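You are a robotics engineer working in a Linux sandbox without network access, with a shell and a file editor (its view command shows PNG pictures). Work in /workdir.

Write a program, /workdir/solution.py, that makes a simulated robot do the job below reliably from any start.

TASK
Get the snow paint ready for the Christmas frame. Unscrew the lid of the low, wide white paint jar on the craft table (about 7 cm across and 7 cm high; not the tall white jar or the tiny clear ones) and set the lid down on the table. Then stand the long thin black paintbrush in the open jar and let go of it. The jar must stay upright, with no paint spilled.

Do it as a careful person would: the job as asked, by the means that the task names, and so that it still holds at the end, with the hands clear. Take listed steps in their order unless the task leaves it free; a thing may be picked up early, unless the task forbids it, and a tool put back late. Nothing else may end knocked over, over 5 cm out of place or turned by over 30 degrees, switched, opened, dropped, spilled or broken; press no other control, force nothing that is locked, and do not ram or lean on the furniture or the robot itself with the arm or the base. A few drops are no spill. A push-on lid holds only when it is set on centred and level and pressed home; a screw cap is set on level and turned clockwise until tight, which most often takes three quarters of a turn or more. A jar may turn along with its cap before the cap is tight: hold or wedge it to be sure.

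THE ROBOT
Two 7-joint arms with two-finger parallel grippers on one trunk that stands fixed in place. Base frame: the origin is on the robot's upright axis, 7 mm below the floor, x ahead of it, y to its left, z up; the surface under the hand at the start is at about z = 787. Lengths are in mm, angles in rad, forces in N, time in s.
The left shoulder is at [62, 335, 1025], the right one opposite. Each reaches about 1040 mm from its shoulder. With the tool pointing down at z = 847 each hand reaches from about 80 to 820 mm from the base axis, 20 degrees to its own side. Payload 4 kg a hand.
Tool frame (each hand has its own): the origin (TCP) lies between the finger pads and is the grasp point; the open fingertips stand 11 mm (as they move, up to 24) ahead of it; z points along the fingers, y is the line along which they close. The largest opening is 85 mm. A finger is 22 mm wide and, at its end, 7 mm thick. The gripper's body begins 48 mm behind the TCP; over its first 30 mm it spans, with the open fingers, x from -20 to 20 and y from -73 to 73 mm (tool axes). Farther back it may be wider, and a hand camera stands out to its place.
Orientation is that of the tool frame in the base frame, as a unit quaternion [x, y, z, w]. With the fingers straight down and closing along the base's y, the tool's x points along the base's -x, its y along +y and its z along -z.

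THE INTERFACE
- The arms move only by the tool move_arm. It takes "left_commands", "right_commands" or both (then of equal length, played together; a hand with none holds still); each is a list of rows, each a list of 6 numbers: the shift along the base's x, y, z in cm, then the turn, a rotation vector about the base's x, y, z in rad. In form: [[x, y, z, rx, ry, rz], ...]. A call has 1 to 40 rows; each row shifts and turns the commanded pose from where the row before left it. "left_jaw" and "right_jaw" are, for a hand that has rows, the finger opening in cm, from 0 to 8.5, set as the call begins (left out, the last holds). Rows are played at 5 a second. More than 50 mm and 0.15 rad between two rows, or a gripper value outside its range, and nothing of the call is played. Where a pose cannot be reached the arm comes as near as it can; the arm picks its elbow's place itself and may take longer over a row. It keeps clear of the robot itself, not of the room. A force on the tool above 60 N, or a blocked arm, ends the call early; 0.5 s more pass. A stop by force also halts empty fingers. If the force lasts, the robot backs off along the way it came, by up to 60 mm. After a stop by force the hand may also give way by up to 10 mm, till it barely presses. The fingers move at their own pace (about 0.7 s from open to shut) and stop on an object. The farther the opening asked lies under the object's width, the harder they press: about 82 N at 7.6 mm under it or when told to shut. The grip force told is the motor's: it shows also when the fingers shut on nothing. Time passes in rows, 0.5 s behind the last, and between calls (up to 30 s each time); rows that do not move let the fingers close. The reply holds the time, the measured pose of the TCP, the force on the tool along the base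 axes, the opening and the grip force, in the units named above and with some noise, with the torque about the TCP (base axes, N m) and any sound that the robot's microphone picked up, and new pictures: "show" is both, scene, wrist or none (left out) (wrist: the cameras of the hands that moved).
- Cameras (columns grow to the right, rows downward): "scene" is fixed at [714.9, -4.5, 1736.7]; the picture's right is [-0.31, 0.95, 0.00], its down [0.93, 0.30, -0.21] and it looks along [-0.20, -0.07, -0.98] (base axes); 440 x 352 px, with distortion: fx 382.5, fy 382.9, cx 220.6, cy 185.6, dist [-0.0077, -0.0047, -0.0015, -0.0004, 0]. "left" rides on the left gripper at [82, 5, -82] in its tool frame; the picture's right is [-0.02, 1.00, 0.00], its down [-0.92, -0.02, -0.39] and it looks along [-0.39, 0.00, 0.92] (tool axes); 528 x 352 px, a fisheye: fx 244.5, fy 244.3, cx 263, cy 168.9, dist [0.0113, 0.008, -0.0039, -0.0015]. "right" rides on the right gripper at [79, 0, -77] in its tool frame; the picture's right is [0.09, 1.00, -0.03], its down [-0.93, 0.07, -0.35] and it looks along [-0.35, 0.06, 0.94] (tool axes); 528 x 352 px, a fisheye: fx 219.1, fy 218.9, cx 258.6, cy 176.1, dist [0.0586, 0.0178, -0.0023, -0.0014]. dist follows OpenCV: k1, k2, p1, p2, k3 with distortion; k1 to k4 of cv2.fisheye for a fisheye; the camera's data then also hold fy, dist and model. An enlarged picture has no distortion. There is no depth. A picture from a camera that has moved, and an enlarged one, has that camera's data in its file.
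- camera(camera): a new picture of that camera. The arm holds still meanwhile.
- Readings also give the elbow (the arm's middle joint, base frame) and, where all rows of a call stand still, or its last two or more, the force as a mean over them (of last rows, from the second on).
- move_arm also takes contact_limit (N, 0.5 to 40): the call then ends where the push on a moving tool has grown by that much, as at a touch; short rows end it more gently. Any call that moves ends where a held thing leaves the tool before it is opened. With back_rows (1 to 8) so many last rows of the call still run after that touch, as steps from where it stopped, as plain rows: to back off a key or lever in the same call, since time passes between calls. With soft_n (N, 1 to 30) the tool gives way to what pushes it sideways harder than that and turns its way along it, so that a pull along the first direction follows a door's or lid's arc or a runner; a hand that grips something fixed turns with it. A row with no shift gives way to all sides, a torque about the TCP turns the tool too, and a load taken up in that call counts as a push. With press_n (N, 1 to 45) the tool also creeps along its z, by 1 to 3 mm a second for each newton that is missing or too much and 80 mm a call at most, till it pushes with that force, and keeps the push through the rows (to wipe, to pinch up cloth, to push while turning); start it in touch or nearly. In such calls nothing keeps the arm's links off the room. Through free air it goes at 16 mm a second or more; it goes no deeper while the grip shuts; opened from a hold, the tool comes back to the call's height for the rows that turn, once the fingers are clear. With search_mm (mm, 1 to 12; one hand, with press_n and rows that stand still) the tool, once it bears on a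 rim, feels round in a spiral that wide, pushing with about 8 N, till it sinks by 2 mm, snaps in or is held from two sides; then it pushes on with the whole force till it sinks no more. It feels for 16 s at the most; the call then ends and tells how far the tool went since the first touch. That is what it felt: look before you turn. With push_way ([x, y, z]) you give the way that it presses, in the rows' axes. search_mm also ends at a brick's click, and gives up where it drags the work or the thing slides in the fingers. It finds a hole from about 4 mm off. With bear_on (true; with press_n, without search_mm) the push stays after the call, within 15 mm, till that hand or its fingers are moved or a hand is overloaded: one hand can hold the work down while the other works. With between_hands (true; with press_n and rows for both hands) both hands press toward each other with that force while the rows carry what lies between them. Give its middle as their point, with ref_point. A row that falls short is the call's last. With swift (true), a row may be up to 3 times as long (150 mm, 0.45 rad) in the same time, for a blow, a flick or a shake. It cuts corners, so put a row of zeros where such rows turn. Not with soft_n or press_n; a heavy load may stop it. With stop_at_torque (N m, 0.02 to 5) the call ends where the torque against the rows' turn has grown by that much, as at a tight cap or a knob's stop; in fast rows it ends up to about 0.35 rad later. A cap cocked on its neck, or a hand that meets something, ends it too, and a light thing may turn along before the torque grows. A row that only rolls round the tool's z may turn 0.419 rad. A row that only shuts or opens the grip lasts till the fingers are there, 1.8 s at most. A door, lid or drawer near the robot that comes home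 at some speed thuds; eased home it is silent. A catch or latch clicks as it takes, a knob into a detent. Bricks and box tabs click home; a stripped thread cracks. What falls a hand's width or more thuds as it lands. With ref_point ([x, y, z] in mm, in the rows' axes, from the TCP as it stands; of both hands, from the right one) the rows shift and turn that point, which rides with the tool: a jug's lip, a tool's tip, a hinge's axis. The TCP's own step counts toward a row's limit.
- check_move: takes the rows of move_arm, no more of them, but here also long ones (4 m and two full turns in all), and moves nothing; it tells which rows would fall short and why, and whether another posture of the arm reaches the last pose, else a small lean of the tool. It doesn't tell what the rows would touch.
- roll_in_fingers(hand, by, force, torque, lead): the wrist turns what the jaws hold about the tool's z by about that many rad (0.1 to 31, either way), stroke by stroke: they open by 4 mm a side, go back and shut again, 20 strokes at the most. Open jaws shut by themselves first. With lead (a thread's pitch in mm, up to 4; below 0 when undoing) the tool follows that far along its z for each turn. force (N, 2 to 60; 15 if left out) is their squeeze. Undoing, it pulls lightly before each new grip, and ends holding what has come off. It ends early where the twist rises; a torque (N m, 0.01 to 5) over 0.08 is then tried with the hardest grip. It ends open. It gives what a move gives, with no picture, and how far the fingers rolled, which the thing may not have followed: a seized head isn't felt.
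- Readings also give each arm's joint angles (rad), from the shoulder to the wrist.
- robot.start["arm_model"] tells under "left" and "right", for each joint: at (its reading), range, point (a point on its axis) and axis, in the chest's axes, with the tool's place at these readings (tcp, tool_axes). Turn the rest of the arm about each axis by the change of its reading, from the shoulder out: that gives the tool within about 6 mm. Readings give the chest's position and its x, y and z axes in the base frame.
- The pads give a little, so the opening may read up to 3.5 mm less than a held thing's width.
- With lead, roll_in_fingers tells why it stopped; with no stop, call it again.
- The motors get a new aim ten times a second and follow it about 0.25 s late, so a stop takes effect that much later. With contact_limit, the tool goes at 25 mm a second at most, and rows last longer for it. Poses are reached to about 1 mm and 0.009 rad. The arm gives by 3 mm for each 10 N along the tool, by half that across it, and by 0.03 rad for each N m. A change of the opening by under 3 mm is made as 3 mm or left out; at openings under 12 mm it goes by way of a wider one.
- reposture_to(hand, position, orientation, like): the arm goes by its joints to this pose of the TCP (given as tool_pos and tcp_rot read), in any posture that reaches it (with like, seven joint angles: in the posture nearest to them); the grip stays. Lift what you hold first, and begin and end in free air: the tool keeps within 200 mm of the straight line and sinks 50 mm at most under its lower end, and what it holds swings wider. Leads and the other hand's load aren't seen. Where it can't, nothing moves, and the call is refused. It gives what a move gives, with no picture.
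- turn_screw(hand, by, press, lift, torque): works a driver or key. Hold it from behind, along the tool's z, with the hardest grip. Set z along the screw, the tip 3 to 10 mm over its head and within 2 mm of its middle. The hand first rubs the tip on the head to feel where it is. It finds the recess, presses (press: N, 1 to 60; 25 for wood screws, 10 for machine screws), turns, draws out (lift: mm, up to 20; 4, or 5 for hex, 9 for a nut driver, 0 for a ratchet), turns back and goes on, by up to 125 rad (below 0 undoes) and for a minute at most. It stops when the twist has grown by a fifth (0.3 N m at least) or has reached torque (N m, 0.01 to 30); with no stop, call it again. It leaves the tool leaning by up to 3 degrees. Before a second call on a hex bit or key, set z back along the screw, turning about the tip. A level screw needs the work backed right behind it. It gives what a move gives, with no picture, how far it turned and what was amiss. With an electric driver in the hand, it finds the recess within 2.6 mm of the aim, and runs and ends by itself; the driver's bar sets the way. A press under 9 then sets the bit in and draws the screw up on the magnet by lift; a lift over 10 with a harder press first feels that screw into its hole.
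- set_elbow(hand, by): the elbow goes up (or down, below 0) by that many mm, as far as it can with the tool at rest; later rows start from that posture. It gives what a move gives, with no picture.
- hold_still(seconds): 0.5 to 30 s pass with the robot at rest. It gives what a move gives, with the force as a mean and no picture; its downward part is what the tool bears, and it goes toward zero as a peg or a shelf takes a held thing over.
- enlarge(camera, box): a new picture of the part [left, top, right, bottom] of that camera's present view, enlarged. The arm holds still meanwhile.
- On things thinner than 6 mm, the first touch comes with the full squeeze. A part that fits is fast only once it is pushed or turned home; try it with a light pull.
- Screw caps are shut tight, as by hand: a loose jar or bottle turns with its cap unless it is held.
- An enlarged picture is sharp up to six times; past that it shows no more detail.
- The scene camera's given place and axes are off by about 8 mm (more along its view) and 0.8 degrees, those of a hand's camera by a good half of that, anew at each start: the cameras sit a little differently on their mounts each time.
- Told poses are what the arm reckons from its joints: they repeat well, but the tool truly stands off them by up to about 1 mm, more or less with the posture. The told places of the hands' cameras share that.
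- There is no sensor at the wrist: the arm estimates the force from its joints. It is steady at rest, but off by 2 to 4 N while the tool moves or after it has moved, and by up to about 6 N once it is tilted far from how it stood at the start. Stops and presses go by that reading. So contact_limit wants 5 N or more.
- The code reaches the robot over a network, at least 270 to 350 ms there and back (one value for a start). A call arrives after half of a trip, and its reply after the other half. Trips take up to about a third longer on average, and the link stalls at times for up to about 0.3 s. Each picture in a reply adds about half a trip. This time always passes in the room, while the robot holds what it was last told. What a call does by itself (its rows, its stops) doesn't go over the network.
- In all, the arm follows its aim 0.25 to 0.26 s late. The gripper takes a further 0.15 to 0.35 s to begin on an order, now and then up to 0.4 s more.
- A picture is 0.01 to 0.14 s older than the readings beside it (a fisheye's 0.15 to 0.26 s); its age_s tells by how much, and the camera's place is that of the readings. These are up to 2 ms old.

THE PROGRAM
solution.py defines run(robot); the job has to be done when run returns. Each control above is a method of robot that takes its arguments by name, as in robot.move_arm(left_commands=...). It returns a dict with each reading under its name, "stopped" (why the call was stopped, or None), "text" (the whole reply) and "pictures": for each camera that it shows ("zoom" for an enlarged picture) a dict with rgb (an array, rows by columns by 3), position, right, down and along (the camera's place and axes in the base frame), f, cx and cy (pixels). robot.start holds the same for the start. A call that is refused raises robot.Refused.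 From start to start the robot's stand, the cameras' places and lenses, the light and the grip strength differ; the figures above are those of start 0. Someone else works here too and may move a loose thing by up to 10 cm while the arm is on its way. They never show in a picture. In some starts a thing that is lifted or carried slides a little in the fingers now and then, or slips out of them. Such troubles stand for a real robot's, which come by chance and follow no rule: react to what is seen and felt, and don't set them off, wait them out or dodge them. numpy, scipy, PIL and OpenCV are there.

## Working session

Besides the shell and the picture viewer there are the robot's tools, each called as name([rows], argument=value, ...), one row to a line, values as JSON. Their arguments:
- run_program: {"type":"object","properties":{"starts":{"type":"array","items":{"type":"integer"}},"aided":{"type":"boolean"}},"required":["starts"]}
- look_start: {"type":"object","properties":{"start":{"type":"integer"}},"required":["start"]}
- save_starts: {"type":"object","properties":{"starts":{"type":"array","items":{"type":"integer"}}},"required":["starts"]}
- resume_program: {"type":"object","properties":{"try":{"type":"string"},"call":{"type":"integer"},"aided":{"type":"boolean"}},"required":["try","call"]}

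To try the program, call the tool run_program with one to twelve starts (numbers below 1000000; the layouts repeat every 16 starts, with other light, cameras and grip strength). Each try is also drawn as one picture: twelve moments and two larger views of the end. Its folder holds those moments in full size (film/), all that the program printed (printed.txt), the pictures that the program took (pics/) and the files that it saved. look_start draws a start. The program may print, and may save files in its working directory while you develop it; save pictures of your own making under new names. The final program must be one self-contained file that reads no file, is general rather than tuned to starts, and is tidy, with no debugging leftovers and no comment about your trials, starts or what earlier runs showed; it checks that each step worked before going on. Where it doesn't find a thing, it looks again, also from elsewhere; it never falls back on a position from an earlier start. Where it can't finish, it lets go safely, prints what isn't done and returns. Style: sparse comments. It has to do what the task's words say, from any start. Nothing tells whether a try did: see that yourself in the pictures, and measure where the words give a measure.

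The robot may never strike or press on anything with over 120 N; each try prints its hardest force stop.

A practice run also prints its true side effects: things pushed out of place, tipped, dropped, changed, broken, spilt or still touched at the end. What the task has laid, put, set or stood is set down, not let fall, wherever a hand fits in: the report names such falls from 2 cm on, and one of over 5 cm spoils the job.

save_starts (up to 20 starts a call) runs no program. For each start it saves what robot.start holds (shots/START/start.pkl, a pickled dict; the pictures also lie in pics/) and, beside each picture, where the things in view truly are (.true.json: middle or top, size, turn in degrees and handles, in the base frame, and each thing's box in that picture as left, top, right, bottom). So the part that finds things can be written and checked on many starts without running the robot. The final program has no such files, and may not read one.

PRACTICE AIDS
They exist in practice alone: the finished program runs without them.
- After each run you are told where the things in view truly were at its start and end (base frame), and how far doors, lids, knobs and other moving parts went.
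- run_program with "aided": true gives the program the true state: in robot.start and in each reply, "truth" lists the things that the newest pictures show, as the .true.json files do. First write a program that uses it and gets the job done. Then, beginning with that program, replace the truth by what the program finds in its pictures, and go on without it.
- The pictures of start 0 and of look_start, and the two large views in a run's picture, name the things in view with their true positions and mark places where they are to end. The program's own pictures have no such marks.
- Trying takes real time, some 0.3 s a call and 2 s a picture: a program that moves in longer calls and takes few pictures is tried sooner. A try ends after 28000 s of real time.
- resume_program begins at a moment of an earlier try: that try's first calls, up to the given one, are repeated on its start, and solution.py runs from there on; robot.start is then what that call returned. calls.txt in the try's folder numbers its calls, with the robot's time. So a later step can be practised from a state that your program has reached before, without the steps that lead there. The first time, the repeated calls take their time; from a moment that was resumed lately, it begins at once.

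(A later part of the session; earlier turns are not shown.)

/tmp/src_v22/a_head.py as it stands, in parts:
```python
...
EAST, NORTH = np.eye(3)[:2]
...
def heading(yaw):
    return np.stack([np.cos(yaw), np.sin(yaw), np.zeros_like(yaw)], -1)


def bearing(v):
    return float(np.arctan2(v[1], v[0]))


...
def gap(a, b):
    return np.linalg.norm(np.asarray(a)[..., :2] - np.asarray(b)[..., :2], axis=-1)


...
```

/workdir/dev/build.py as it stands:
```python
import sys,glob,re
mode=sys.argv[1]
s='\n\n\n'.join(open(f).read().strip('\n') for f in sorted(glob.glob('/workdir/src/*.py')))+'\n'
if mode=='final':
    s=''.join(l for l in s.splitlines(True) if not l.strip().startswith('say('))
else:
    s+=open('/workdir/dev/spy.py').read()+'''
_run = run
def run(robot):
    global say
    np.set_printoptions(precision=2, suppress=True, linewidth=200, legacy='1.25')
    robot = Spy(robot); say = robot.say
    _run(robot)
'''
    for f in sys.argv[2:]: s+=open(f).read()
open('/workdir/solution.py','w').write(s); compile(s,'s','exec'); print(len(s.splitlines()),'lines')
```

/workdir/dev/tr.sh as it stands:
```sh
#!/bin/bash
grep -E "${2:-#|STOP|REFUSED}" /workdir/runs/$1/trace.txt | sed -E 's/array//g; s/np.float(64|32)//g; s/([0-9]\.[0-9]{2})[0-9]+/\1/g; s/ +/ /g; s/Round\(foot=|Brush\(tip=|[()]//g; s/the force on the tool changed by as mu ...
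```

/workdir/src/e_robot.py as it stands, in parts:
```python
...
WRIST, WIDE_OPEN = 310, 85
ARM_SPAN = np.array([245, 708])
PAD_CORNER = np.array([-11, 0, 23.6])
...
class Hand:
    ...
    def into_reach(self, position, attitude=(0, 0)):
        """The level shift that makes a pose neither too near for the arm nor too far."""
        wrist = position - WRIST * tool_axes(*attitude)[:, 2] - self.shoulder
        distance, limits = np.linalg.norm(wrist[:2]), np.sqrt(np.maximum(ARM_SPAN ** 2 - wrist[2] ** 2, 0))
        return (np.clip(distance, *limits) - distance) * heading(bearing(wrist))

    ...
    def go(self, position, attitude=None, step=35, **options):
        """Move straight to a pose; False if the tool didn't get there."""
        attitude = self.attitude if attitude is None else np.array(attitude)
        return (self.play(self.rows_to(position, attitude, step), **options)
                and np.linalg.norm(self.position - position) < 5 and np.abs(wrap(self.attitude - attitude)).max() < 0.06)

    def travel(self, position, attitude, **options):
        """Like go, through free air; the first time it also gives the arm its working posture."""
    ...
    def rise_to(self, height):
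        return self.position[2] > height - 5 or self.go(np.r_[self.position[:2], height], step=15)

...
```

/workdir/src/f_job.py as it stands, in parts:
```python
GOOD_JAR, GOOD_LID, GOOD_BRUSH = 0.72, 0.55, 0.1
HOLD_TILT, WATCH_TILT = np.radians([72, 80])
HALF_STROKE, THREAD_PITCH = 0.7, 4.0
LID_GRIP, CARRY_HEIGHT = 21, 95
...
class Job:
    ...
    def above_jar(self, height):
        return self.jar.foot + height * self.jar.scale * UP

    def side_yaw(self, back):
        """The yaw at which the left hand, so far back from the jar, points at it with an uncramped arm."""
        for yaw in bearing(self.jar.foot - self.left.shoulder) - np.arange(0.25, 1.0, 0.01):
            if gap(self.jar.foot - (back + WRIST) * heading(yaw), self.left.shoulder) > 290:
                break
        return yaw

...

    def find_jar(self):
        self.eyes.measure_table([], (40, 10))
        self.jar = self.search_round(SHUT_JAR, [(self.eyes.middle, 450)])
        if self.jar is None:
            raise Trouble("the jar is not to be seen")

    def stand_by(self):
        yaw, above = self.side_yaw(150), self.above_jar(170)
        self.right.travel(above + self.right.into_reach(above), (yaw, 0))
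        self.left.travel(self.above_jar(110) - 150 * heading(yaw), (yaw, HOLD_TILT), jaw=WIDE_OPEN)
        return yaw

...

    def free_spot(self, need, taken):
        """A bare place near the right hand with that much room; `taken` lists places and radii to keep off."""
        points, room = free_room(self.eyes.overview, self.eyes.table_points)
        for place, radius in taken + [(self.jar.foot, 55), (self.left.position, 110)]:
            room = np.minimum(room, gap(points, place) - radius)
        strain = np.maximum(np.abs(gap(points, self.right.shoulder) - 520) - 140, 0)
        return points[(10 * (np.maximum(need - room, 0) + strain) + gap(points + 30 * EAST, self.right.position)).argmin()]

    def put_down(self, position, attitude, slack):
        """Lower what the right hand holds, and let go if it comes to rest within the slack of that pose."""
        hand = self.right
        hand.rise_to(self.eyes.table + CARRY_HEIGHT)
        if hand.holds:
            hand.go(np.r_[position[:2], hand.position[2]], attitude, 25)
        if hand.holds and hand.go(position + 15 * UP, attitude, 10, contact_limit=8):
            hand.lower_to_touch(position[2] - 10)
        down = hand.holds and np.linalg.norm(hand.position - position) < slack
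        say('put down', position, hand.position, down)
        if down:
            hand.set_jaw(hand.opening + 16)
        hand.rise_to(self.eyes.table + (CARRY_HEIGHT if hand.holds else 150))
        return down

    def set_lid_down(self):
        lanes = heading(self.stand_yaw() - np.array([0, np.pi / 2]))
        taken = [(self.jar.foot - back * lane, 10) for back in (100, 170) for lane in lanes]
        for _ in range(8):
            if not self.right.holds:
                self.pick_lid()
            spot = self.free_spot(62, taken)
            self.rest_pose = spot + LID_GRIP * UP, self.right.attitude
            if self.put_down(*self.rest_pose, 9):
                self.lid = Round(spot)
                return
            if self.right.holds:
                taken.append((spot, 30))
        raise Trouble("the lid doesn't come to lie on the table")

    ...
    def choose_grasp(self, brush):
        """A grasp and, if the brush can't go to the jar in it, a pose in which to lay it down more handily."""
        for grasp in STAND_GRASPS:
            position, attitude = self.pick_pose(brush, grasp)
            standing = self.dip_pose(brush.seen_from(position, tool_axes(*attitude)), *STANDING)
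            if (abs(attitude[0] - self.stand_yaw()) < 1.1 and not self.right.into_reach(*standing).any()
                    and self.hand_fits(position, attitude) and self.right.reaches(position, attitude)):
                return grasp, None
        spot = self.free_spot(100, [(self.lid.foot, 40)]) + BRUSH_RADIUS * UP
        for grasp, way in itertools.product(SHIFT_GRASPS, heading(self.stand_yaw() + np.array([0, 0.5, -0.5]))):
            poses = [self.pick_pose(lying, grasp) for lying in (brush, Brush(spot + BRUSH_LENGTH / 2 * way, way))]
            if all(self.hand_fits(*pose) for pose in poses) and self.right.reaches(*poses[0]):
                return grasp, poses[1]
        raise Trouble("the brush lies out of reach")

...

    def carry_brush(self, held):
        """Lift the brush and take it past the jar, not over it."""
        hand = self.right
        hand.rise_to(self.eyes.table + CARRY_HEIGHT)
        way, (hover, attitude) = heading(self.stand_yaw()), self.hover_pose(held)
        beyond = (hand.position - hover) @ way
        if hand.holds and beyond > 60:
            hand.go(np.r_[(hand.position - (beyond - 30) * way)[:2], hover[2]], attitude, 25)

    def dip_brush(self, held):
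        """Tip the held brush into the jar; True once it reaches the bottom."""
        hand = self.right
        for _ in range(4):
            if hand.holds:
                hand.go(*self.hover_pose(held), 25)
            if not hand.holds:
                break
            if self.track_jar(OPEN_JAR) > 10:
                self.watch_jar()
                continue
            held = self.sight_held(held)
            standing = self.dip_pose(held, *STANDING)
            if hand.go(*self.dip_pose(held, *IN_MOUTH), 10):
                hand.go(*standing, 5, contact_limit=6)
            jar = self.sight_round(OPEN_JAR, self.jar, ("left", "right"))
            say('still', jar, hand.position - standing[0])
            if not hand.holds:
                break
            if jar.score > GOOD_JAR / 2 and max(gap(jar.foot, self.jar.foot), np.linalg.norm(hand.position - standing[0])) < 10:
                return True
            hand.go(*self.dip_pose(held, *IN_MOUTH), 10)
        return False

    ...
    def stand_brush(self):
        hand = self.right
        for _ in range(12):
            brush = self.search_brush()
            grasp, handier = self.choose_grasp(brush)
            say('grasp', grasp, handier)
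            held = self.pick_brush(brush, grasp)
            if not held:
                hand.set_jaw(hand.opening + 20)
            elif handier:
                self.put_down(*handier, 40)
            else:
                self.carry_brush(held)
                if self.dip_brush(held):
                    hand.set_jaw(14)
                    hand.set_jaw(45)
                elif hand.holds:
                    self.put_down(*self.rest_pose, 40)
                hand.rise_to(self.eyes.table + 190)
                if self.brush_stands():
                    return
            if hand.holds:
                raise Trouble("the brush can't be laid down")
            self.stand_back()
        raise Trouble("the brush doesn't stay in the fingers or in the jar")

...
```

View /workdir/v/a.png

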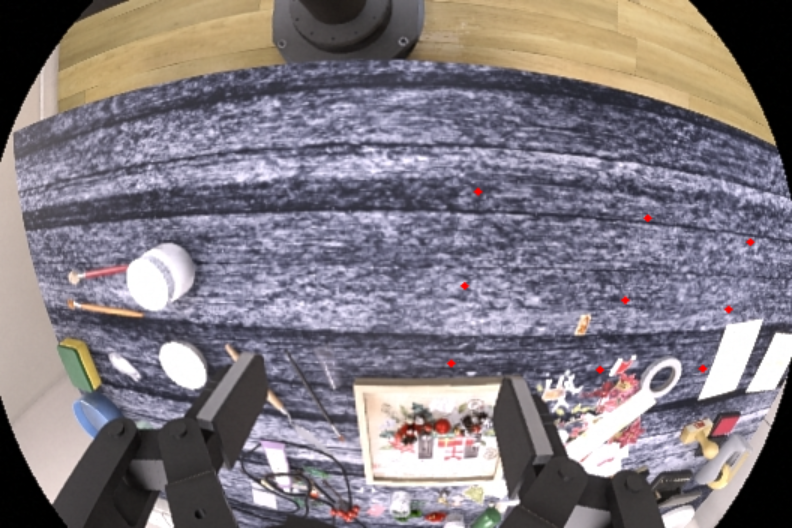

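```bash
cd /workdir && python3 - <<'E'
s=open('src/f_job.py').read()
def rep(a,b,cnt=1):
    global s
    assert s.count(a)>=1,a
    s=s.replace(a,b,cnt)
def between(a,b,new):
    global s
    i=s.index(a); j=s.index(b,i)
    s=s[:i]+new+s[j:]
rep("HOLD_TILT, WATCH_TILT = np.radians([72, 80])","HOLD_TILT, WATCH_YAW, WATCH_TILT = np.radians([72, -86, 80])")
between('    def side_yaw','    def find_jar','''    def hold_yaw(self):
        """The yaw at which the left hand can come at the jar with an uncramped arm."""
        for yaw in bearing(self.jar.foot - self.left.shoulder) - np.arange(0.25, 1.0, 0.01):
            if gap(self.jar.foot - (150 + WRIST) * heading(yaw), self.left.shoulder) > 290:
                break
        return yaw

    def stand_yaw(self):
        """The brush comes in across the right arm's plane, which keeps the wrist bent."""
        return bearing(self.jar.foot - self.right.shoulder) - 0.75

    def watch_jar(self):
        position, attitude = self.above_jar(120) - 370 * heading(WATCH_YAW), (WATCH_YAW, WATCH_TILT)
        self.left.travel(position + self.left.into_reach(position, attitude), attitude)

''')
rep("self.side_yaw(150)","self.hold_yaw()")
rep('''    def free_spot(self, need, taken):
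        """A bare place near the right hand with that much room; `taken` lists places and radii to keep off."""''','''    def free_spot(self, near, need, taken):
        """A bare place with that much room round it; `taken` lists places and radii to keep off."""''')
rep("gap(points + 30 * EAST, self.right.position)","gap(points, near)")
rep('''        lanes = heading(self.stand_yaw() - np.array([0, np.pi / 2]))
        taken = [(self.jar.foot - back * lane, 10) for back in (100, 170) for lane in lanes]''','''        taken = [(self.jar.foot - back * heading(yaw), 20) for back in (100, 170) for yaw in (self.stand_yaw(), WATCH_YAW)]''')
rep("self.free_spot(62, taken)","self.free_spot(self.right.position - 30 * EAST, 62, taken)")
rep("self.free_spot(100, [(self.lid.foot, 40)])","self.free_spot(self.jar.foot + 150 * NORTH, 100, [(self.lid.foot, 40)])")
rep("self.stand_yaw()) < 1.1","self.stand_yaw()) < 1.5")
between('    def carry_brush','    def dip_brush','')
rep("                self.carry_brush(held)\n","")
rep('''        hand = self.right
        for _ in range(4):
            if hand.holds:
                hand.go(*self.hover_pose''','''        hand = self.right
        hand.rise_to(self.eyes.table + CARRY_HEIGHT + 5)
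        for _ in range(4):
            if hand.holds:
                hand.go(*self.hover_pose''')
open('src/f_job.py','w').write(s)
s=open('src/e_robot.py').read()
rep("[245, 708]","[310, 708]")
open('src/e_robot.py','w').write(s)
E
python3 dev/build.py dev
cat > dev/q.sh <<'E'
#!/bin/bash
# compact trace: q.sh RUN FROM_REGEX [GREP]
/workdir/dev/tr.sh $1 "${3:-#|STOP|TRUTH|REFUSED|move_arm}" | sed -n "/$2/,\$p" | sed -E 's/move_arm //; s/TRUTH (snow paint|fine paint)//; s/ F\[.*Mz[^ ]*//; s/STOP stopped in//; s/, scale=[0-9.]*//g; s/right hand: the held.*/LOST/; s/ g[0-9.]+ / /' | cut -c1-120
E
chmod +x dev/q.sh
```

```text
977 lines
```

run_program(starts=[1,10,30], aided=true)

```text
start 1: the program ran to its end; ended at 253 s after 165 calls; force stops 0; side effects: none; picture: runs/029_start1/film.png
truly, at the start (base frame, mm): snow paint jar middle [565.0, -51.0, 799.0], turned -100.0 degrees; fine paintbrush middle [749.0, 135.0, 774.0], turned 25.0 degrees; snow paint jar lid middle [565.0, -51.0, 829.0], turned -100.0 degrees; soft dusting brush middle [587.0, -210.0, 776.0], turned -79.0 degrees; flat paintbrush middle [650.0, -226.0, 775.0], turned -88.0 degrees; clear wrapper middle [685.0, 154.0, 776.0], its own corners [[651.0, 157.0, 771.0], [660.0, 133.0, 771.0], [718.0, 158.0, 771.0], [713.0, 173.0, 771.0]], 72% lying open
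truly, at the end (base frame, mm): snow paint jar middle [566.0, -52.0, 799.0], turned -101.0 degrees; fine paintbrush middle [534.0, -46.0, 842.0], turned -14.0 degrees; fox card middle [599.0, 470.0, 771.0], turned -4.0 degrees; clear wrapper middle [685.0, 154.0, 776.0], its own corners [[651.0, 157.0, 771.0], [660.0, 133.0, 771.0], [718.0, 158.0, 771.0], [713.0, 173.0, 771.0]], 72% lying open; frosted paper sprig middle [690.0, 484.0, 771.0], turned 48.0 degrees; paper deer cutout middle [714.0, 466.0, 771.0], turned 26.0 degrees; Christmas frame middle [800.0, 309.0, 785.0], turned -84.0 degrees; paper hat cutout middle [659.0, 560.0, 771.0], turned 104.0 degrees; soft dusting brush middle [587.0, -210.0, 776.0], turned -79.0 degrees; paper leaf middle [738.0, 512.0, 771.0], turned -33.0 degrees; paper baubles cutout middle [711.0, 541.0, 772.0], turned -128.0 degrees; paper leaf sprig middle [774.0, 479.0, 771.0], turned -66.0 degrees; snow paint jar lid middle [462.0, -110.0, 778.0], turned -73.0 degrees; snow flake jar lid middle [792.0, 492.0, 777.0], turned -146.0 degrees; flat paintbrush middle [650.0, -226.0, 775.0], turned -88.0 degrees; paper poinsettia middle [797.0, 494.0, 771.0], turned -153.0 degrees
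Done: the lid lies on the table and the brush stands in the jar.

start 10: the program ran to its end; ended at 212 s after 125 calls; force stops 0; side effects: none; picture: runs/029_start10/film.png
truly, at the start (base frame, mm): snow paint jar middle [660.0, -124.0, 799.0], turned -94.0 degrees; fine paintbrush middle [852.0, 82.0, 773.0], turned 18.0 degrees; snow paint jar lid middle [660.0, -124.0, 829.0], turned -94.0 degrees; soft dusting brush middle [676.0, -314.0, 776.0], turned -71.0 degrees; sponge middle [776.0, -378.0, 786.0]; flat paintbrush middle [771.0, -211.0, 775.0], turned -144.0 degrees
truly, at the end (base frame, mm): snow paint jar middle [660.0, -125.0, 799.0], turned -95.0 degrees; fine paintbrush middle [626.0, -114.0, 842.0], turned -18.0 degrees; clear wrapper middle [790.0, 108.0, 776.0], its own corners [[756.0, 115.0, 770.0], [762.0, 90.0, 770.0], [823.0, 108.0, 770.0], [820.0, 123.0, 771.0]], 72% lying open; snow paint jar lid middle [591.0, -215.0, 778.0], turned -54.0 degrees; paper deer cutout middle [855.0, 414.0, 771.0], turned 19.0 degrees; frosted paper sprig middle [834.0, 434.0, 770.0], turned 41.0 degrees; Christmas frame middle [922.0, 248.0, 785.0], turned -91.0 degrees; fox card middle [802.0, 475.0, 771.0], turned -24.0 degrees; paste spatula middle [872.0, 23.0, 777.0], turned -151.0 degrees; soft dusting brush middle [676.0, -314.0, 776.0], turned -71.0 degrees; paper hat cutout middle [812.0, 514.0, 771.0], turned 97.0 degrees; paper leaf middle [885.0, 456.0, 771.0], turned -40.0 degrees; paper leaf sprig middle [917.0, 420.0, 771.0], turned -73.0 degrees; paper baubles cutout middle [861.0, 489.0, 772.0], turned -135.0 degrees; plywood sledge shape middle [848.0, 525.0, 773.0], turned 65.0 degrees; snow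 flake jar lid middle [937.0, 431.0, 777.0], turned -153.0 degrees
Done: the lid lies on the table and the brush stands in the jar.

start 30: the program ran to its end; ended at 211 s after 125 calls; force stops 0; side effects: none; picture: runs/029_start30/film.png
truly, at the start (base frame, mm): snow paint jar middle [621.0, -170.0, 804.0], turned -88.0 degrees; fine paintbrush middle [803.0, 22.0, 779.0], turned 19.0 degrees; snow paint jar lid middle [621.0, -170.0, 834.0], turned -88.0 degrees; soft dusting brush middle [624.0, -372.0, 781.0], turned -88.0 degrees; flat paintbrush middle [714.0, -349.0, 780.0], turned -97.0 degrees; clear wrapper middle [741.0, 47.0, 781.0], its own corners [[707.0, 53.0, 776.0], [713.0, 29.0, 776.0], [774.0, 48.0, 776.0], [770.0, 63.0, 776.0]], 72% lying open; small sorting dish middle [821.0, -237.0, 788.0], turned -79.0 degrees; sponge middle [788.0, -458.0, 792.0]
truly, at the end (base frame, mm): snow paint jar middle [620.0, -172.0, 804.0], turned -88.0 degrees; fine paintbrush middle [590.0, -158.0, 848.0], turned -27.0 degrees; clear wrapper middle [741.0, 47.0, 781.0], its own corners [[707.0, 53.0, 776.0], [713.0, 29.0, 776.0], [774.0, 48.0, 776.0], [770.0, 63.0, 776.0]], 72% lying open; snow paint jar lid middle [509.0, -215.0, 784.0], turned -48.0 degrees; fox card middle [736.0, 403.0, 776.0], turned 102.0 degrees; frosted paper sprig middle [779.0, 374.0, 776.0], turned 42.0 degrees; paper deer cutout middle [801.0, 354.0, 777.0], turned 20.0 degrees; Christmas frame middle [871.0, 189.0, 790.0], turned -90.0 degrees; soft dusting brush middle [624.0, -372.0, 781.0], turned -88.0 degrees; paste spatula middle [824.0, -36.0, 783.0], turned -150.0 degrees; flat paintbrush middle [714.0, -349.0, 780.0], turned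 -97.0 degrees; sponge middle [788.0, -458.0, 792.0]; black star charm middle [1024.0, 210.0, 778.0], turned 94.0 degrees; holly leaf middle [973.0, -5.0, 778.0], turned -94.0 degrees
Done: the lid lies on the table and the brush stands in the jar.
```

```bash
cd /workdir && ls && wc -l src/*.py && cat src/a_head.py src/e_robot.py
```

```text
dev
pics
runs
shots
solution.py
src
start0
v
  112 src/a_head.py
   98 src/b_calib.py
   79 src/c_round.py
   84 src/d_brush.py
  153 src/e_robot.py
  403 src/f_job.py
  929 total
"""Unscrew the snow paint jar, set its lid down and stand the thin black brush in it."""
import itertools
from contextlib import suppress
from dataclasses import dataclass

import cv2
import numpy as np
from scipy import ndimage
from scipy.optimize import least_squares
from scipy.spatial.transform import Rotation

UP = np.array([0.0, 0.0, 1.0])
EAST, NORTH = np.eye(3)[:2]


def unit(v):
    return v / np.maximum(np.linalg.norm(v, axis=-1, keepdims=True), 1e-9)


def heading(yaw):
    return np.stack([np.cos(yaw), np.sin(yaw), np.zeros_like(yaw)], -1)


def bearing(v):
    return float(np.arctan2(v[1], v[0]))


def wrap(angle):
    return (angle + np.pi) % (2 * np.pi) - np.pi


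def gap(a, b):
    return np.linalg.norm(np.asarray(a)[..., :2] - np.asarray(b)[..., :2], axis=-1)


def grid(centre, half_u, half_v, cell, u=EAST, v=NORTH):
    """Points on a plane: rows run along u, columns along v."""
    a, b = (np.arange(-int(h / cell), int(h / cell) + 1) * cell for h in (half_u, half_v))
    return centre + a[:, None, None] * u + b[None, :, None] * v


def blur(image, sigma):
    return cv2.GaussianBlur(image, (0, 0), sigma) if sigma > 0.3 else image


def warp(image, matrix):
    return cv2.warpAffine(image, matrix, image.shape[1::-1], borderMode=cv2.BORDER_REPLICATE)


def peak_offset(before, at, after):
    return 0.5 * (after - before) / np.maximum(2 * at - before - after, 1e-9)


class View:
    """A picture with its camera; `mount` is that camera's shared pose correction."""

    def __init__(self, picture, camera, mount):
        self.camera, self.mount = camera, mount
        self.rgb = np.asarray(picture["rgb"], np.float32)
        self.size = np.array(self.rgb.shape[1::-1])
        self.told_at = np.array(picture["position"], float)
        self.told_axes = np.array([picture[k] for k in ("right", "down", "along")], float)
        self.focal = np.array([picture["f"], picture.get("fy", picture["f"])], float)
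        self.middle = np.array([picture["cx"], picture["cy"]], float)
        self.fisheye = picture.get("model") == "fisheye"
        self.dist = np.r_[picture.get("dist", []), np.zeros(5)][:5]

    def frame(self, mount=None):
        mount = self.mount if mount is None else mount
        return (self.told_at + mount[:3] @ self.told_axes,
                Rotation.from_rotvec(mount[3:]).as_matrix() @ self.told_axes)

    @property
    def eye(self):
        return self.frame()[0]

    def local(self, points):
        eye, axes = self.frame()
        return (points - eye) @ axes.T

    def project(self, points):
        x, y, z = np.moveaxis(self.local(points), -1, 0)
        k = self.dist
        if self.fisheye:
            r = np.hypot(x, y) + 1e-9
            t = np.minimum(np.arctan2(r, z), 1.4)
            scale = t * np.polyval([k[3], k[2], k[1], k[0], 1], t * t) / r
            x, y, seen = x * scale, y * scale, t < 1.05
        else:
            x, y = x / np.maximum(z, 1), y / np.maximum(z, 1)
            r2 = x * x + y * y
            scale = np.polyval([k[4], k[1], k[0], 1], r2)
            x, y = (x * scale + 2 * k[2] * x * y + k[3] * (r2 + 2 * x * x),
                    y * scale + 2 * k[3] * x * y + k[2] * (r2 + 2 * y * y))
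            seen = (z > 1) & (r2 < 4)
        return np.where(seen[..., None], np.stack([x, y], -1) * self.focal + self.middle, -1e4)

    def sees(self, points):
        uv = self.project(points)
        return ((uv > 3) & (uv < self.size - 4)).all(-1)

    def pixel(self, point):
        """The width of a pixel in mm at that point."""
        return np.linalg.norm(point - self.eye, axis=-1) / self.focal[0]

    def sample(self, points, smooth=0.0):
        """The colours at a 2-D array of points, smoothed over so many mm."""
        uv = self.project(points).astype(np.float32)
        image = blur(self.rgb, smooth / self.pixel(points.mean((0, 1))))
        return cv2.remap(image, uv, None, cv2.INTER_LINEAR, borderMode=cv2.BORDER_REPLICATE)



CAMERAS = "scene", "left", "right"
WRIST, WIDE_OPEN = 310, 85
ARM_SPAN = np.array([310, 708])
PAD_CORNER = np.array([-11, 0, 23.6])
HAND_SHAPE = np.array([(x, y * half, z) for z, half in ((20, 22), (-20, 55), (-60, 75))
                       for x in (-15, 15) for y in np.linspace(-1, 1, 7)])
POSTURES = {"left": [0.8, 0.95, 0.6, 2.2, 0.6, -1.5, -0.5], "right": [0.1, 0.7, -0.5, 1.3, 0.4, 1.3, -1.3]}


class Trouble(Exception):
    """A step can't be done."""


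def tool_axes(yaw, tilt):
    """Jaws level, fingers tilted from straight down toward the yaw."""
    ahead = heading(yaw)
    x, z = np.cos(tilt) * ahead + np.sin(tilt) * UP, np.sin(tilt) * ahead - np.cos(tilt) * UP
    return np.column_stack([x, np.cross(z, x), z])


def row(rise=0.0, turn=0.0):
    return [0, 0, rise / 10, 0, 0, turn]


class Hand:
    """One arm and its gripper; `readings` is shared between the hands."""

    def __init__(self, robot, readings, name):
        self.robot, self.readings, self.name = robot, readings, name
        side = 1 if name == "left" else -1
        self.shoulder = np.array([62, 335 * side, 1025])
        self.middle_yaw = -0.5 * side
        self.jaw = WIDE_OPEN
        self.postured = False

    @property
    def position(self):
        return np.array(self.readings[f"{self.name}_tool_pos"], float)

    @property
    def axes(self):
        return Rotation.from_quat(self.readings[f"{self.name}_tcp_rot"]).as_matrix()

    @property
    def attitude(self):
        x, y, z = self.axes.T
        return np.array([self.own_yaw(bearing(y) + np.pi / 2), np.arctan2(x[2], -z[2])])

    @property
    def opening(self):
        return self.readings[f"{self.name}_opening"]

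    @property
    def holds(self):
        return self.opening > self.jaw + 2 and self.readings[f"{self.name}_grasp_force"] > 5

    def own_yaw(self, yaw):
        """The same heading within the wrist's range."""
        return self.middle_yaw + wrap(yaw - self.middle_yaw)

    def into_reach(self, position, attitude=(0, 0)):
        """The level shift that makes a pose neither too near for the arm nor too far."""
        wrist = position - WRIST * tool_axes(*attitude)[:, 2] - self.shoulder
        distance, limits = np.linalg.norm(wrist[:2]), np.sqrt(np.maximum(ARM_SPAN ** 2 - wrist[2] ** 2, 0))
        return (np.clip(distance, *limits) - distance) * heading(bearing(wrist))

    def rows_to(self, position, attitude, step):
        shift, swing = position - self.position, attitude - self.attitude
        roll = Rotation.from_matrix(tool_axes(*self.attitude).T @ self.axes).as_rotvec()
        count = int(max(np.linalg.norm(shift) / step, (np.linalg.norm(swing) + np.linalg.norm(roll)) / 0.13)) + 1
        frames = [Rotation.from_matrix(tool_axes(*attitude - rest * swing)) * Rotation.from_rotvec(rest * roll)
                  for rest in np.linspace(1, 0, count + 1)]
        return [np.r_[shift / count / 10, (b * a.inv()).as_rotvec()].tolist() for a, b in zip(frames, frames[1:])]

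    def reaches(self, position, attitude):
        rows = self.rows_to(position, attitude, 50)[:40]
        return "every row is in reach" in self.robot.check_move(**{f"{self.name}_commands": rows})["text"]

    def play(self, rows, jaw=None, **options):
        """Play the rows; False if a touch or a lost grip stopped them."""
        if jaw is not None:
            self.jaw = float(min(jaw, WIDE_OPEN))
            options[f"{self.name}_jaw"] = self.jaw / 10
        for first in range(0, len(rows), 40):
            self.readings.update(self.robot.move_arm(**{f"{self.name}_commands": rows[first:first + 40]}, **options))
            if self.readings["stopped"]:
                return False
        return True

    def go(self, position, attitude=None, step=35, **options):
        """Move straight to a pose; False if the tool didn't get there."""
        attitude = self.attitude if attitude is None else np.array(attitude)
        return (self.play(self.rows_to(position, attitude, step), **options)
                and np.linalg.norm(self.position - position) < 5 and np.abs(wrap(self.attitude - attitude)).max() < 0.06)

    def travel(self, position, attitude, **options):
        """Like go, through free air; the first time it also gives the arm its working posture."""
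        if not self.postured:
            with suppress(self.robot.Refused):
                self.readings.update(self.robot.reposture_to(
                    hand=self.name, position=position.tolist(), like=POSTURES[self.name],
                    orientation=Rotation.from_matrix(tool_axes(*attitude)).as_quat().tolist()))
                self.postured = True
        return self.go(position, attitude, **options)

    def rise_to(self, height):
        return self.position[2] > height - 5 or self.go(np.r_[self.position[:2], height], step=15)

    def lower_to_touch(self, height):
        self.go(np.r_[self.position[:2], height], step=2, contact_limit=6)

    def set_jaw(self, width):
        self.play([row()], jaw=width)


class Eyes:
    """The cameras, and what they tell of the table."""

    def __init__(self, robot):
        self.robot = robot
        self.mounts = {camera: np.zeros(6) for camera in CAMERAS}
        self.overview = [self.view(robot.start, camera) for camera in CAMERAS]
        self.middle = np.array([600, 0, rough_table_height(self.overview)])
        self.table_points = None

    @property
    def table(self):
        return self.middle[2]

    def view(self, reply, camera):
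        pictures = reply["pictures"]
        return View(pictures.get("zoom") or pictures[camera], camera, self.mounts[camera])

    def look(self, camera):
        return self.view(self.robot.camera(camera=camera), camera)

    def look_at(self, camera, point, radius):
        wide = self.look(camera)
        half = radius / wide.pixel(point)
        if half > 150 or not wide.sees(point):
            return wide
        middle = np.clip(wide.project(point), half, wide.size - half)
        box = np.r_[middle - half, middle + half].astype(int).tolist()
        return self.view(self.robot.enlarge(camera=camera, box=box), camera)

    def measure_table(self, more_views, reaches):
        for reach in reaches:
            points = calibrate(self.overview + more_views, self.mounts, self.middle, reach)
            if len(points) < 20:
                raise Trouble("the cameras don't agree on the table top")
            self.table_points, self.middle[2] = points, points[0, 2]
```

```bash
cd /workdir && cat src/f_job.py
```

```text
GOOD_JAR, GOOD_LID, GOOD_BRUSH = 0.72, 0.55, 0.1
HOLD_TILT, WATCH_YAW, WATCH_TILT = np.radians([72, -86, 80])
HALF_STROKE, THREAD_PITCH = 0.7, 4.0
LID_GRIP, CARRY_HEIGHT = 21, 95
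# The brush in the jar: its tip's mm past the axis and over the foot, then its lean in degrees.
IN_MOUTH, STANDING = (2, 42, 39), (23, 4.5, 39)
# A grasp of the brush: mm from its tip, then the hand's yaw and tilt against it in degrees.
STAND_GRASPS = [(94, 0, tilt) for tilt in (42, 36, 50, 30, 60, 22)]
SHIFT_GRASPS = [(grip, yaw, tilt) for tilt in (0, 30, 55) for grip in (94, 130, 60, 155, 40) for yaw in (0, 180)]
LOOKOUTS = ((450, -300, 260), (0.5, 0.6)), ((560, -100, 240), (0.4, 0.7)), ((480, -250, 280), (-0.6, 0.2))


class Job:
    """The left hand holds the jar and later watches; the right one takes the lid and the brush."""

    def __init__(self, robot):
        readings = dict(robot.start)
        self.left, self.right = Hand(robot, readings, "left"), Hand(robot, readings, "right")
        self.eyes = Eyes(robot)
        self.jar = self.lid = self.rest_pose = None

    def stand_back(self, lookout=LOOKOUTS[0]):
        place, attitude = lookout
        self.right.rise_to(self.eyes.table + 190)
        self.right.postured = self.right.holds
        self.right.travel(np.add(place, self.eyes.table * UP), attitude)

    def looks_around(self):
        """Views from all cameras: from where the hands are, then from elsewhere."""
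        yield [self.eyes.look(camera) for camera in CAMERAS]
        for lookout in LOOKOUTS:
            self.stand_back(lookout)
            yield [self.eyes.look(camera) for camera in CAMERAS]

    def sight_round(self, shape, guess, cameras):
        views = [self.eyes.look_at(camera, guess.foot + shape[1].mean() * UP, 80) for camera in cameras]
        return fit_round(views, shape, guess, guess.foot[2])

    def search_round(self, shape, regions, good=GOOD_JAR):
        for views in self.looks_around():
            guesses = [guess for centre, reach in regions for guess in find_round(views, shape, centre, reach)]
            for guess in sorted(guesses, key=lambda fit: -fit.score)[:3]:
                fit = guess if guess.score > 0.85 else self.sight_round(shape, guess, CAMERAS)
                say('search', guess, fit)
                if fit.score > good:
                    return fit
        return None

    def track_jar(self, shape):
        """Look at the jar anew; give how far it is from where it was thought to be."""
        before = Round(np.r_[self.jar.foot[:2], self.eyes.table], self.jar.scale)
        jar = self.sight_round(shape, before, ("left", "right"))
        say('jar', jar)
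        if jar.score < GOOD_JAR:
            jar = self.search_round(shape, [(before.foot, 200)])
        if jar is None:
            raise Trouble("the jar is no longer to be seen")
        self.jar = jar
        return gap(jar.foot, before.foot)

    def above_jar(self, height):
        return self.jar.foot + height * self.jar.scale * UP

    def hold_yaw(self):
        """The yaw at which the left hand can come at the jar with an uncramped arm."""
        for yaw in bearing(self.jar.foot - self.left.shoulder) - np.arange(0.25, 1.0, 0.01):
            if gap(self.jar.foot - (150 + WRIST) * heading(yaw), self.left.shoulder) > 290:
                break
        return yaw

    def stand_yaw(self):
        """The brush comes in across the right arm's plane, which keeps the wrist bent."""
        return bearing(self.jar.foot - self.right.shoulder) - 0.75

    def watch_jar(self):
        position, attitude = self.above_jar(120) - 370 * heading(WATCH_YAW), (WATCH_YAW, WATCH_TILT)
        self.left.travel(position + self.left.into_reach(position, attitude), attitude)

    def find_jar(self):
        self.eyes.measure_table([], (40, 10))
        self.jar = self.search_round(SHUT_JAR, [(self.eyes.middle, 450)])
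        if self.jar is None:
            raise Trouble("the jar is not to be seen")

    def stand_by(self):
        yaw, above = self.hold_yaw(), self.above_jar(170)
        self.right.travel(above + self.right.into_reach(above), (yaw, 0))
        self.left.travel(self.above_jar(110) - 150 * heading(yaw), (yaw, HOLD_TILT), jaw=WIDE_OPEN)
        return yaw

    def back_off_left(self, distance):
        self.left.set_jaw(WIDE_OPEN)
        self.left.go(self.left.position - distance * self.left.axes[:, 2], step=20)

    def hold_jar(self):
        self.stand_by()
        views = [self.eyes.look("left"), self.eyes.look("right")]
        self.eyes.measure_table(views, (16, 6))
        say('table', self.eyes.table, len(self.eyes.table_points))
        for _ in range(5):
            self.track_jar(SHUT_JAR)
            yaw = self.stand_by()
            for back, height, options in ((90, 45, {}), (6, 30, {"contact_limit": 10})):
                target = self.above_jar(height) - back * heading(yaw)
                if not self.left.go(target, (yaw, HOLD_TILT), 20, **options) or self.track_jar(SHUT_JAR) > 4:
                    break
            else:
                self.left.set_jaw(71 * self.jar.scale)
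                self.left.set_jaw(58 * self.jar.scale)
                if self.left.holds:
                    return
            self.back_off_left(150 - back)
        raise Trouble("the left hand can't take hold of the jar")

    def bring_jar_in_reach(self):
        shift, start = self.right.into_reach(self.above_jar(100)), self.left.position
        if shift.any():
            self.left.go(start + 12 * UP, step=5)
            self.left.go(start + 12 * UP + shift, step=10)
            self.left.lower_to_touch(start[2] - 1)
            self.jar.foot += shift
            self.track_jar(SHUT_JAR)

    def jar_stayed_down(self):
        views = [self.eyes.look("left"), self.eyes.look("right")]
        down, lifted = (fit_round(views, OPEN_JAR, self.jar, self.jar.foot[2] + rise) for rise in (0, 16))
        say('parted', down.score, lifted.score)
        return down.score > lifted.score + 0.06

    def lid_lifts_off(self):
        """Pull lightly: a lid that is still on the thread takes the other hand along, or the jar alone."""
        start, left_start = self.right.position, self.left.position
        self.right.play([row(3.5)] * 2 + [row()] * 2)
        parted = (self.right.position - start - self.left.position + left_start)[2]
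        say('pull', parted)
        if parted > 4.5 and self.right.go(start + 18 * UP, step=5, contact_limit=12) and self.jar_stayed_down():
            return True
        self.right.go(start, step=5)
        return False

    def turn_lid(self, loose):
        """Turn the lid stroke by stroke until it comes away; a loose one is first tried as it is."""
        hand, width, turn = self.right, 64 * self.jar.scale, HALF_STROKE / 5
        self.rest_pose = self.above_jar(66) + 6 * UP, (self.left.attitude[0] - HALF_STROKE, 0)
        hand.go(self.above_jar(105), self.rest_pose[1], jaw=width + 15)
        if not hand.go(*self.rest_pose, 10, contact_limit=10):
            return False
        hand.set_jaw(width - 9)
        if loose and self.lid_lifts_off():
            return True
        for _ in range(9):
            hand.play([row()] + [row(THREAD_PITCH * turn / (2 * np.pi), turn)] * 10, jaw=width - 9)
            if not (hand.holds and self.left.holds):
                break
            if self.lid_lifts_off():
                return True
            hand.play([row()] + [row(0, -turn)] * 10, jaw=width + 12)
        return False

    def unscrew_lid(self, loose=False):
        for attempt in range(4):
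            self.hold_jar()
            self.bring_jar_in_reach()
            off = self.turn_lid(loose or attempt > 0)
            if not off:
                self.right.set_jaw(WIDE_OPEN)
                self.right.rise_to(self.eyes.table + 170)
            self.back_off_left(85)
            if off:
                self.watch_jar()
                return
        raise Trouble("the lid doesn't come off")

    def free_spot(self, near, need, taken):
        """A bare place with that much room round it; `taken` lists places and radii to keep off."""
        points, room = free_room(self.eyes.overview, self.eyes.table_points)
        for place, radius in taken + [(self.jar.foot, 55), (self.left.position, 110)]:
            room = np.minimum(room, gap(points, place) - radius)
        strain = np.maximum(np.abs(gap(points, self.right.shoulder) - 520) - 140, 0)
        return points[(10 * (np.maximum(need - room, 0) + strain) + gap(points, near)).argmin()]

    def put_down(self, position, attitude, slack):
        """Lower what the right hand holds, and let go if it comes to rest within the slack of that pose."""
        hand = self.right
        hand.rise_to(self.eyes.table + CARRY_HEIGHT)
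        if hand.holds:
            hand.go(np.r_[position[:2], hand.position[2]], attitude, 25)
        if hand.holds and hand.go(position + 15 * UP, attitude, 10, contact_limit=8):
            hand.lower_to_touch(position[2] - 10)
        down = hand.holds and np.linalg.norm(hand.position - position) < slack
        say('put down', position, hand.position, down)
        if down:
            hand.set_jaw(hand.opening + 16)
        hand.rise_to(self.eyes.table + (CARRY_HEIGHT if hand.holds else 150))
        return down

    def set_lid_down(self):
        taken = [(self.jar.foot - back * heading(yaw), 20) for back in (100, 170) for yaw in (self.stand_yaw(), WATCH_YAW)]
        for _ in range(8):
            if not self.right.holds:
                self.pick_lid()
            spot = self.free_spot(self.right.position - 30 * EAST, 62, taken)
            self.rest_pose = spot + LID_GRIP * UP, self.right.attitude
            if self.put_down(*self.rest_pose, 9):
                self.lid = Round(spot)
                return
            if self.right.holds:
                taken.append((spot, 30))
        raise Trouble("the lid doesn't come to lie on the table")

    def pick_lid(self):
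        """Take up a lid that has slipped, from the jar's neck or from the table."""
        hand = self.right
        hand.rise_to(self.eyes.table + 170)
        hand.set_jaw(WIDE_OPEN)
        lid = self.search_round(LID_TOP, [(self.above_jar(55), 60), (self.jar.foot, 400)], GOOD_LID)
        if lid is None:
            raise Trouble("the lid is not to be seen")
        apart = gap(lid.foot, self.jar.foot)
        if apart < 5:
            self.unscrew_lid(loose=True)
            return
        yaw = wrap(2 * bearing(lid.foot - self.jar.foot)) / 2 if apart < 130 else 0
        above = np.r_[lid.foot[:2], self.eyes.table + 150]
        hand.go(above + hand.into_reach(above), (yaw, 0))
        lid = max(lid, self.sight_round(LID_TOP, lid, CAMERAS), key=lambda fit: fit.score)
        say('pick lid', lid)
        hand.go(lid.foot + 65 * UP, (yaw, 0), 20, jaw=64 * self.jar.scale + 17)
        hand.go(lid.foot + LID_GRIP * UP, (yaw, 0), 10, contact_limit=8)
        hand.set_jaw(64 * self.jar.scale - 9)

    def search_brush(self):
        for looked, views in enumerate(self.looks_around()):
            for view in views:
                for guess in brush_candidates(view, self.eyes.middle + 80 * EAST, 400):
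                    if guess.score > 0.04:
                        brush = self.sight_brush(view.camera, guess)
                        say('brush', view.camera, guess, brush)
                        if brush.score > GOOD_BRUSH * (1.5 - 0.15 * looked):
                            return self.with_slope(brush)
        raise Trouble("the brush is not to be seen")

    def with_slope(self, brush):
        """Near the jar, see from the side whether the brush leans on it."""
        if gap(brush.at(BRUSH_LENGTH / 2), self.jar.foot) < 140:
            side = self.sight_brush("left", brush, np.cross(brush.way, UP))
            say('slope', side)
            if side.score > GOOD_BRUSH / 2 and abs(side.way[2]) > 0.2:
                return side
        return brush

    def sight_brush(self, camera, guess, facing=UP):
        view = self.eyes.look_at(camera, guess.at(BRUSH_LENGTH / 2), 125)
        return fit_brush(view, guess, unit(facing - facing @ guess.way * guess.way))

    def pick_pose(self, brush, grasp):
        yaw, tilt = np.radians(grasp[1:]) + [bearing(brush.way), np.arcsin(brush.way[2])]
        attitude = np.array([self.right.own_yaw(yaw), tilt])
        return brush.at(grasp[0]) - BRUSH_RADIUS * UP - tool_axes(*attitude) @ PAD_CORNER, attitude

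    def dip_pose(self, held, past, height, lean):
        attitude = self.stand_yaw(), np.radians(lean) - np.arctan2(held.way[0], held.way[2])
        tip = self.above_jar(height) + past * self.jar.scale * heading(attitude[0])
        return tip - tool_axes(*attitude) @ held.tip, attitude

    def hover_pose(self, held):
        """The tip over the jar's mouth, the brush as level as the arm can hold it there."""
        poses = [self.dip_pose(held, 0, 72, lean) for lean in range(90, 35, -5)]
        return min(poses, key=lambda pose: np.linalg.norm(self.right.into_reach(*pose)))

    def hand_fits(self, position, attitude):
        """Whether that pose of the right hand is in reach, and clear of the jar and the lid."""
        body = position + HAND_SHAPE @ tool_axes(*attitude).T
        for thing, height in ((self.jar, 66), (self.lid, 26)):
            if ((gap(body, thing.foot) < 46) & (body[:, 2] < self.eyes.table + height)).any():
                return False
        return abs(attitude[0] - self.right.middle_yaw) < 2.9 and not self.right.into_reach(position, attitude).any()

    def choose_grasp(self, brush):
        """A grasp and, if the brush can't go to the jar in it, a pose in which to lay it down more handily."""
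        for grasp in STAND_GRASPS:
            position, attitude = self.pick_pose(brush, grasp)
            standing = self.dip_pose(brush.seen_from(position, tool_axes(*attitude)), *STANDING)
            if (abs(attitude[0] - self.stand_yaw()) < 1.5 and not self.right.into_reach(*standing).any()
                    and self.hand_fits(position, attitude) and self.right.reaches(position, attitude)):
                return grasp, None
        spot = self.free_spot(self.jar.foot + 150 * NORTH, 100, [(self.lid.foot, 40)]) + BRUSH_RADIUS * UP
        for grasp, way in itertools.product(SHIFT_GRASPS, heading(self.stand_yaw() + np.array([0, 0.5, -0.5]))):
            poses = [self.pick_pose(lying, grasp) for lying in (brush, Brush(spot + BRUSH_LENGTH / 2 * way, way))]
            if all(self.hand_fits(*pose) for pose in poses) and self.right.reaches(*poses[0]):
                return grasp, poses[1]
        raise Trouble("the brush lies out of reach")

    def pick_brush(self, brush, grasp):
        """Give the brush in the tool's frame, or None if it wasn't caught."""
        hand = self.right
        for height in (100, 45):
            position, attitude = self.pick_pose(brush, grasp)
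            back = 0.75 * height * np.sin(attitude[1]) * heading(attitude[0])
            hand.travel(position + height * UP - back, attitude, jaw=65)
            brush = self.sight_brush("right", brush)
            say('over brush', brush)
            if brush.score < GOOD_BRUSH / 2 or gap(self.pick_pose(brush, grasp)[0], position) > 25:
                return None
        position, attitude = self.rest_pose = self.pick_pose(brush, grasp)
        hand.go(position + 30 * UP, attitude, 15, jaw=24)
        if hand.go(position + 8 * UP, attitude, 10, contact_limit=8):
            hand.lower_to_touch(position[2] - 7)
            hand.play([row(-3.5)])
        hand.set_jaw(0)
        held = brush.seen_from(hand.position, hand.axes)
        held.tip[1] = held.way[1] = 0
        return held if hand.holds and hand.opening < 12 else None

    def sight_held(self, held):
        position, axes = self.right.position, self.right.axes
        brush = self.sight_brush("left", Brush(position + axes @ held.tip, unit(axes @ held.way)), axes[:, 1])
        say('held', brush, brush.seen_from(position, axes))
        seen = brush.seen_from(position, axes)
        return seen if seen.score > GOOD_BRUSH / 2 or np.linalg.norm(seen.tip - held.tip) < 15 else held

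    def dip_brush(self, held):
        """Tip the held brush into the jar; True once it reaches the bottom."""
        hand = self.right
        hand.rise_to(self.eyes.table + CARRY_HEIGHT + 5)
        for _ in range(4):
            if hand.holds:
                hand.go(*self.hover_pose(held), 25)
            if not hand.holds:
                break
            if self.track_jar(OPEN_JAR) > 10:
                self.watch_jar()
                continue
            held = self.sight_held(held)
            standing = self.dip_pose(held, *STANDING)
            if hand.go(*self.dip_pose(held, *IN_MOUTH), 10):
                hand.go(*standing, 5, contact_limit=6)
            jar = self.sight_round(OPEN_JAR, self.jar, ("left", "right"))
            say('still', jar, hand.position - standing[0])
            if not hand.holds:
                break
            if jar.score > GOOD_JAR / 2 and max(gap(jar.foot, self.jar.foot), np.linalg.norm(hand.position - standing[0])) < 10:
                return True
            hand.go(*self.dip_pose(held, *IN_MOUTH), 10)
        return False

    def brush_stands(self):
        self.track_jar(OPEN_JAR)
        contrast = handle_contrast(self.eyes.look_at("left", self.above_jar(70), 140), self.jar)
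        say('stands', contrast)
        return contrast > 0.45

    def stand_brush(self):
        hand = self.right
        for _ in range(12):
            brush = self.search_brush()
            grasp, handier = self.choose_grasp(brush)
            say('grasp', grasp, handier)
            held = self.pick_brush(brush, grasp)
            if not held:
                hand.set_jaw(hand.opening + 20)
            elif handier:
                self.put_down(*handier, 40)
            else:
                if self.dip_brush(held):
                    hand.set_jaw(14)
                    hand.set_jaw(45)
                elif hand.holds:
                    self.put_down(*self.rest_pose, 40)
                hand.rise_to(self.eyes.table + 190)
                if self.brush_stands():
                    return
            if hand.holds:
                raise Trouble("the brush can't be laid down")
            self.stand_back()
        raise Trouble("the brush doesn't stay in the fingers or in the jar")

    def clear_hands(self):
        """Set down what is still held and take both hands away."""
        if self.left.holds:
            self.right.set_jaw(WIDE_OPEN)
            self.right.rise_to(self.eyes.table + 170)
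            self.back_off_left(120)
        if self.right.holds:
            self.put_down(*self.rest_pose, np.inf)
        self.right.rise_to(self.eyes.table + 190)
        self.right.go(np.add(LOOKOUTS[0][0], self.eyes.table * UP), (self.right.attitude[0], 0))


def run(robot):
    job = Job(robot)
    steps = [("find the jar", job.find_jar), ("unscrew the lid", job.unscrew_lid),
             ("set the lid down", job.set_lid_down), ("stand the brush in the jar", job.stand_brush)]
    try:
        while steps:
            steps[0][1]()
            steps.pop(0)
        print("Done: the lid lies on the table and the brush stands in the jar.")
    except (Trouble, robot.Refused) as trouble:
        print(f"Not done: {', '.join(name for name, _ in steps)} ({trouble}).")
    with suppress(robot.Refused):
        job.clear_hands()
```

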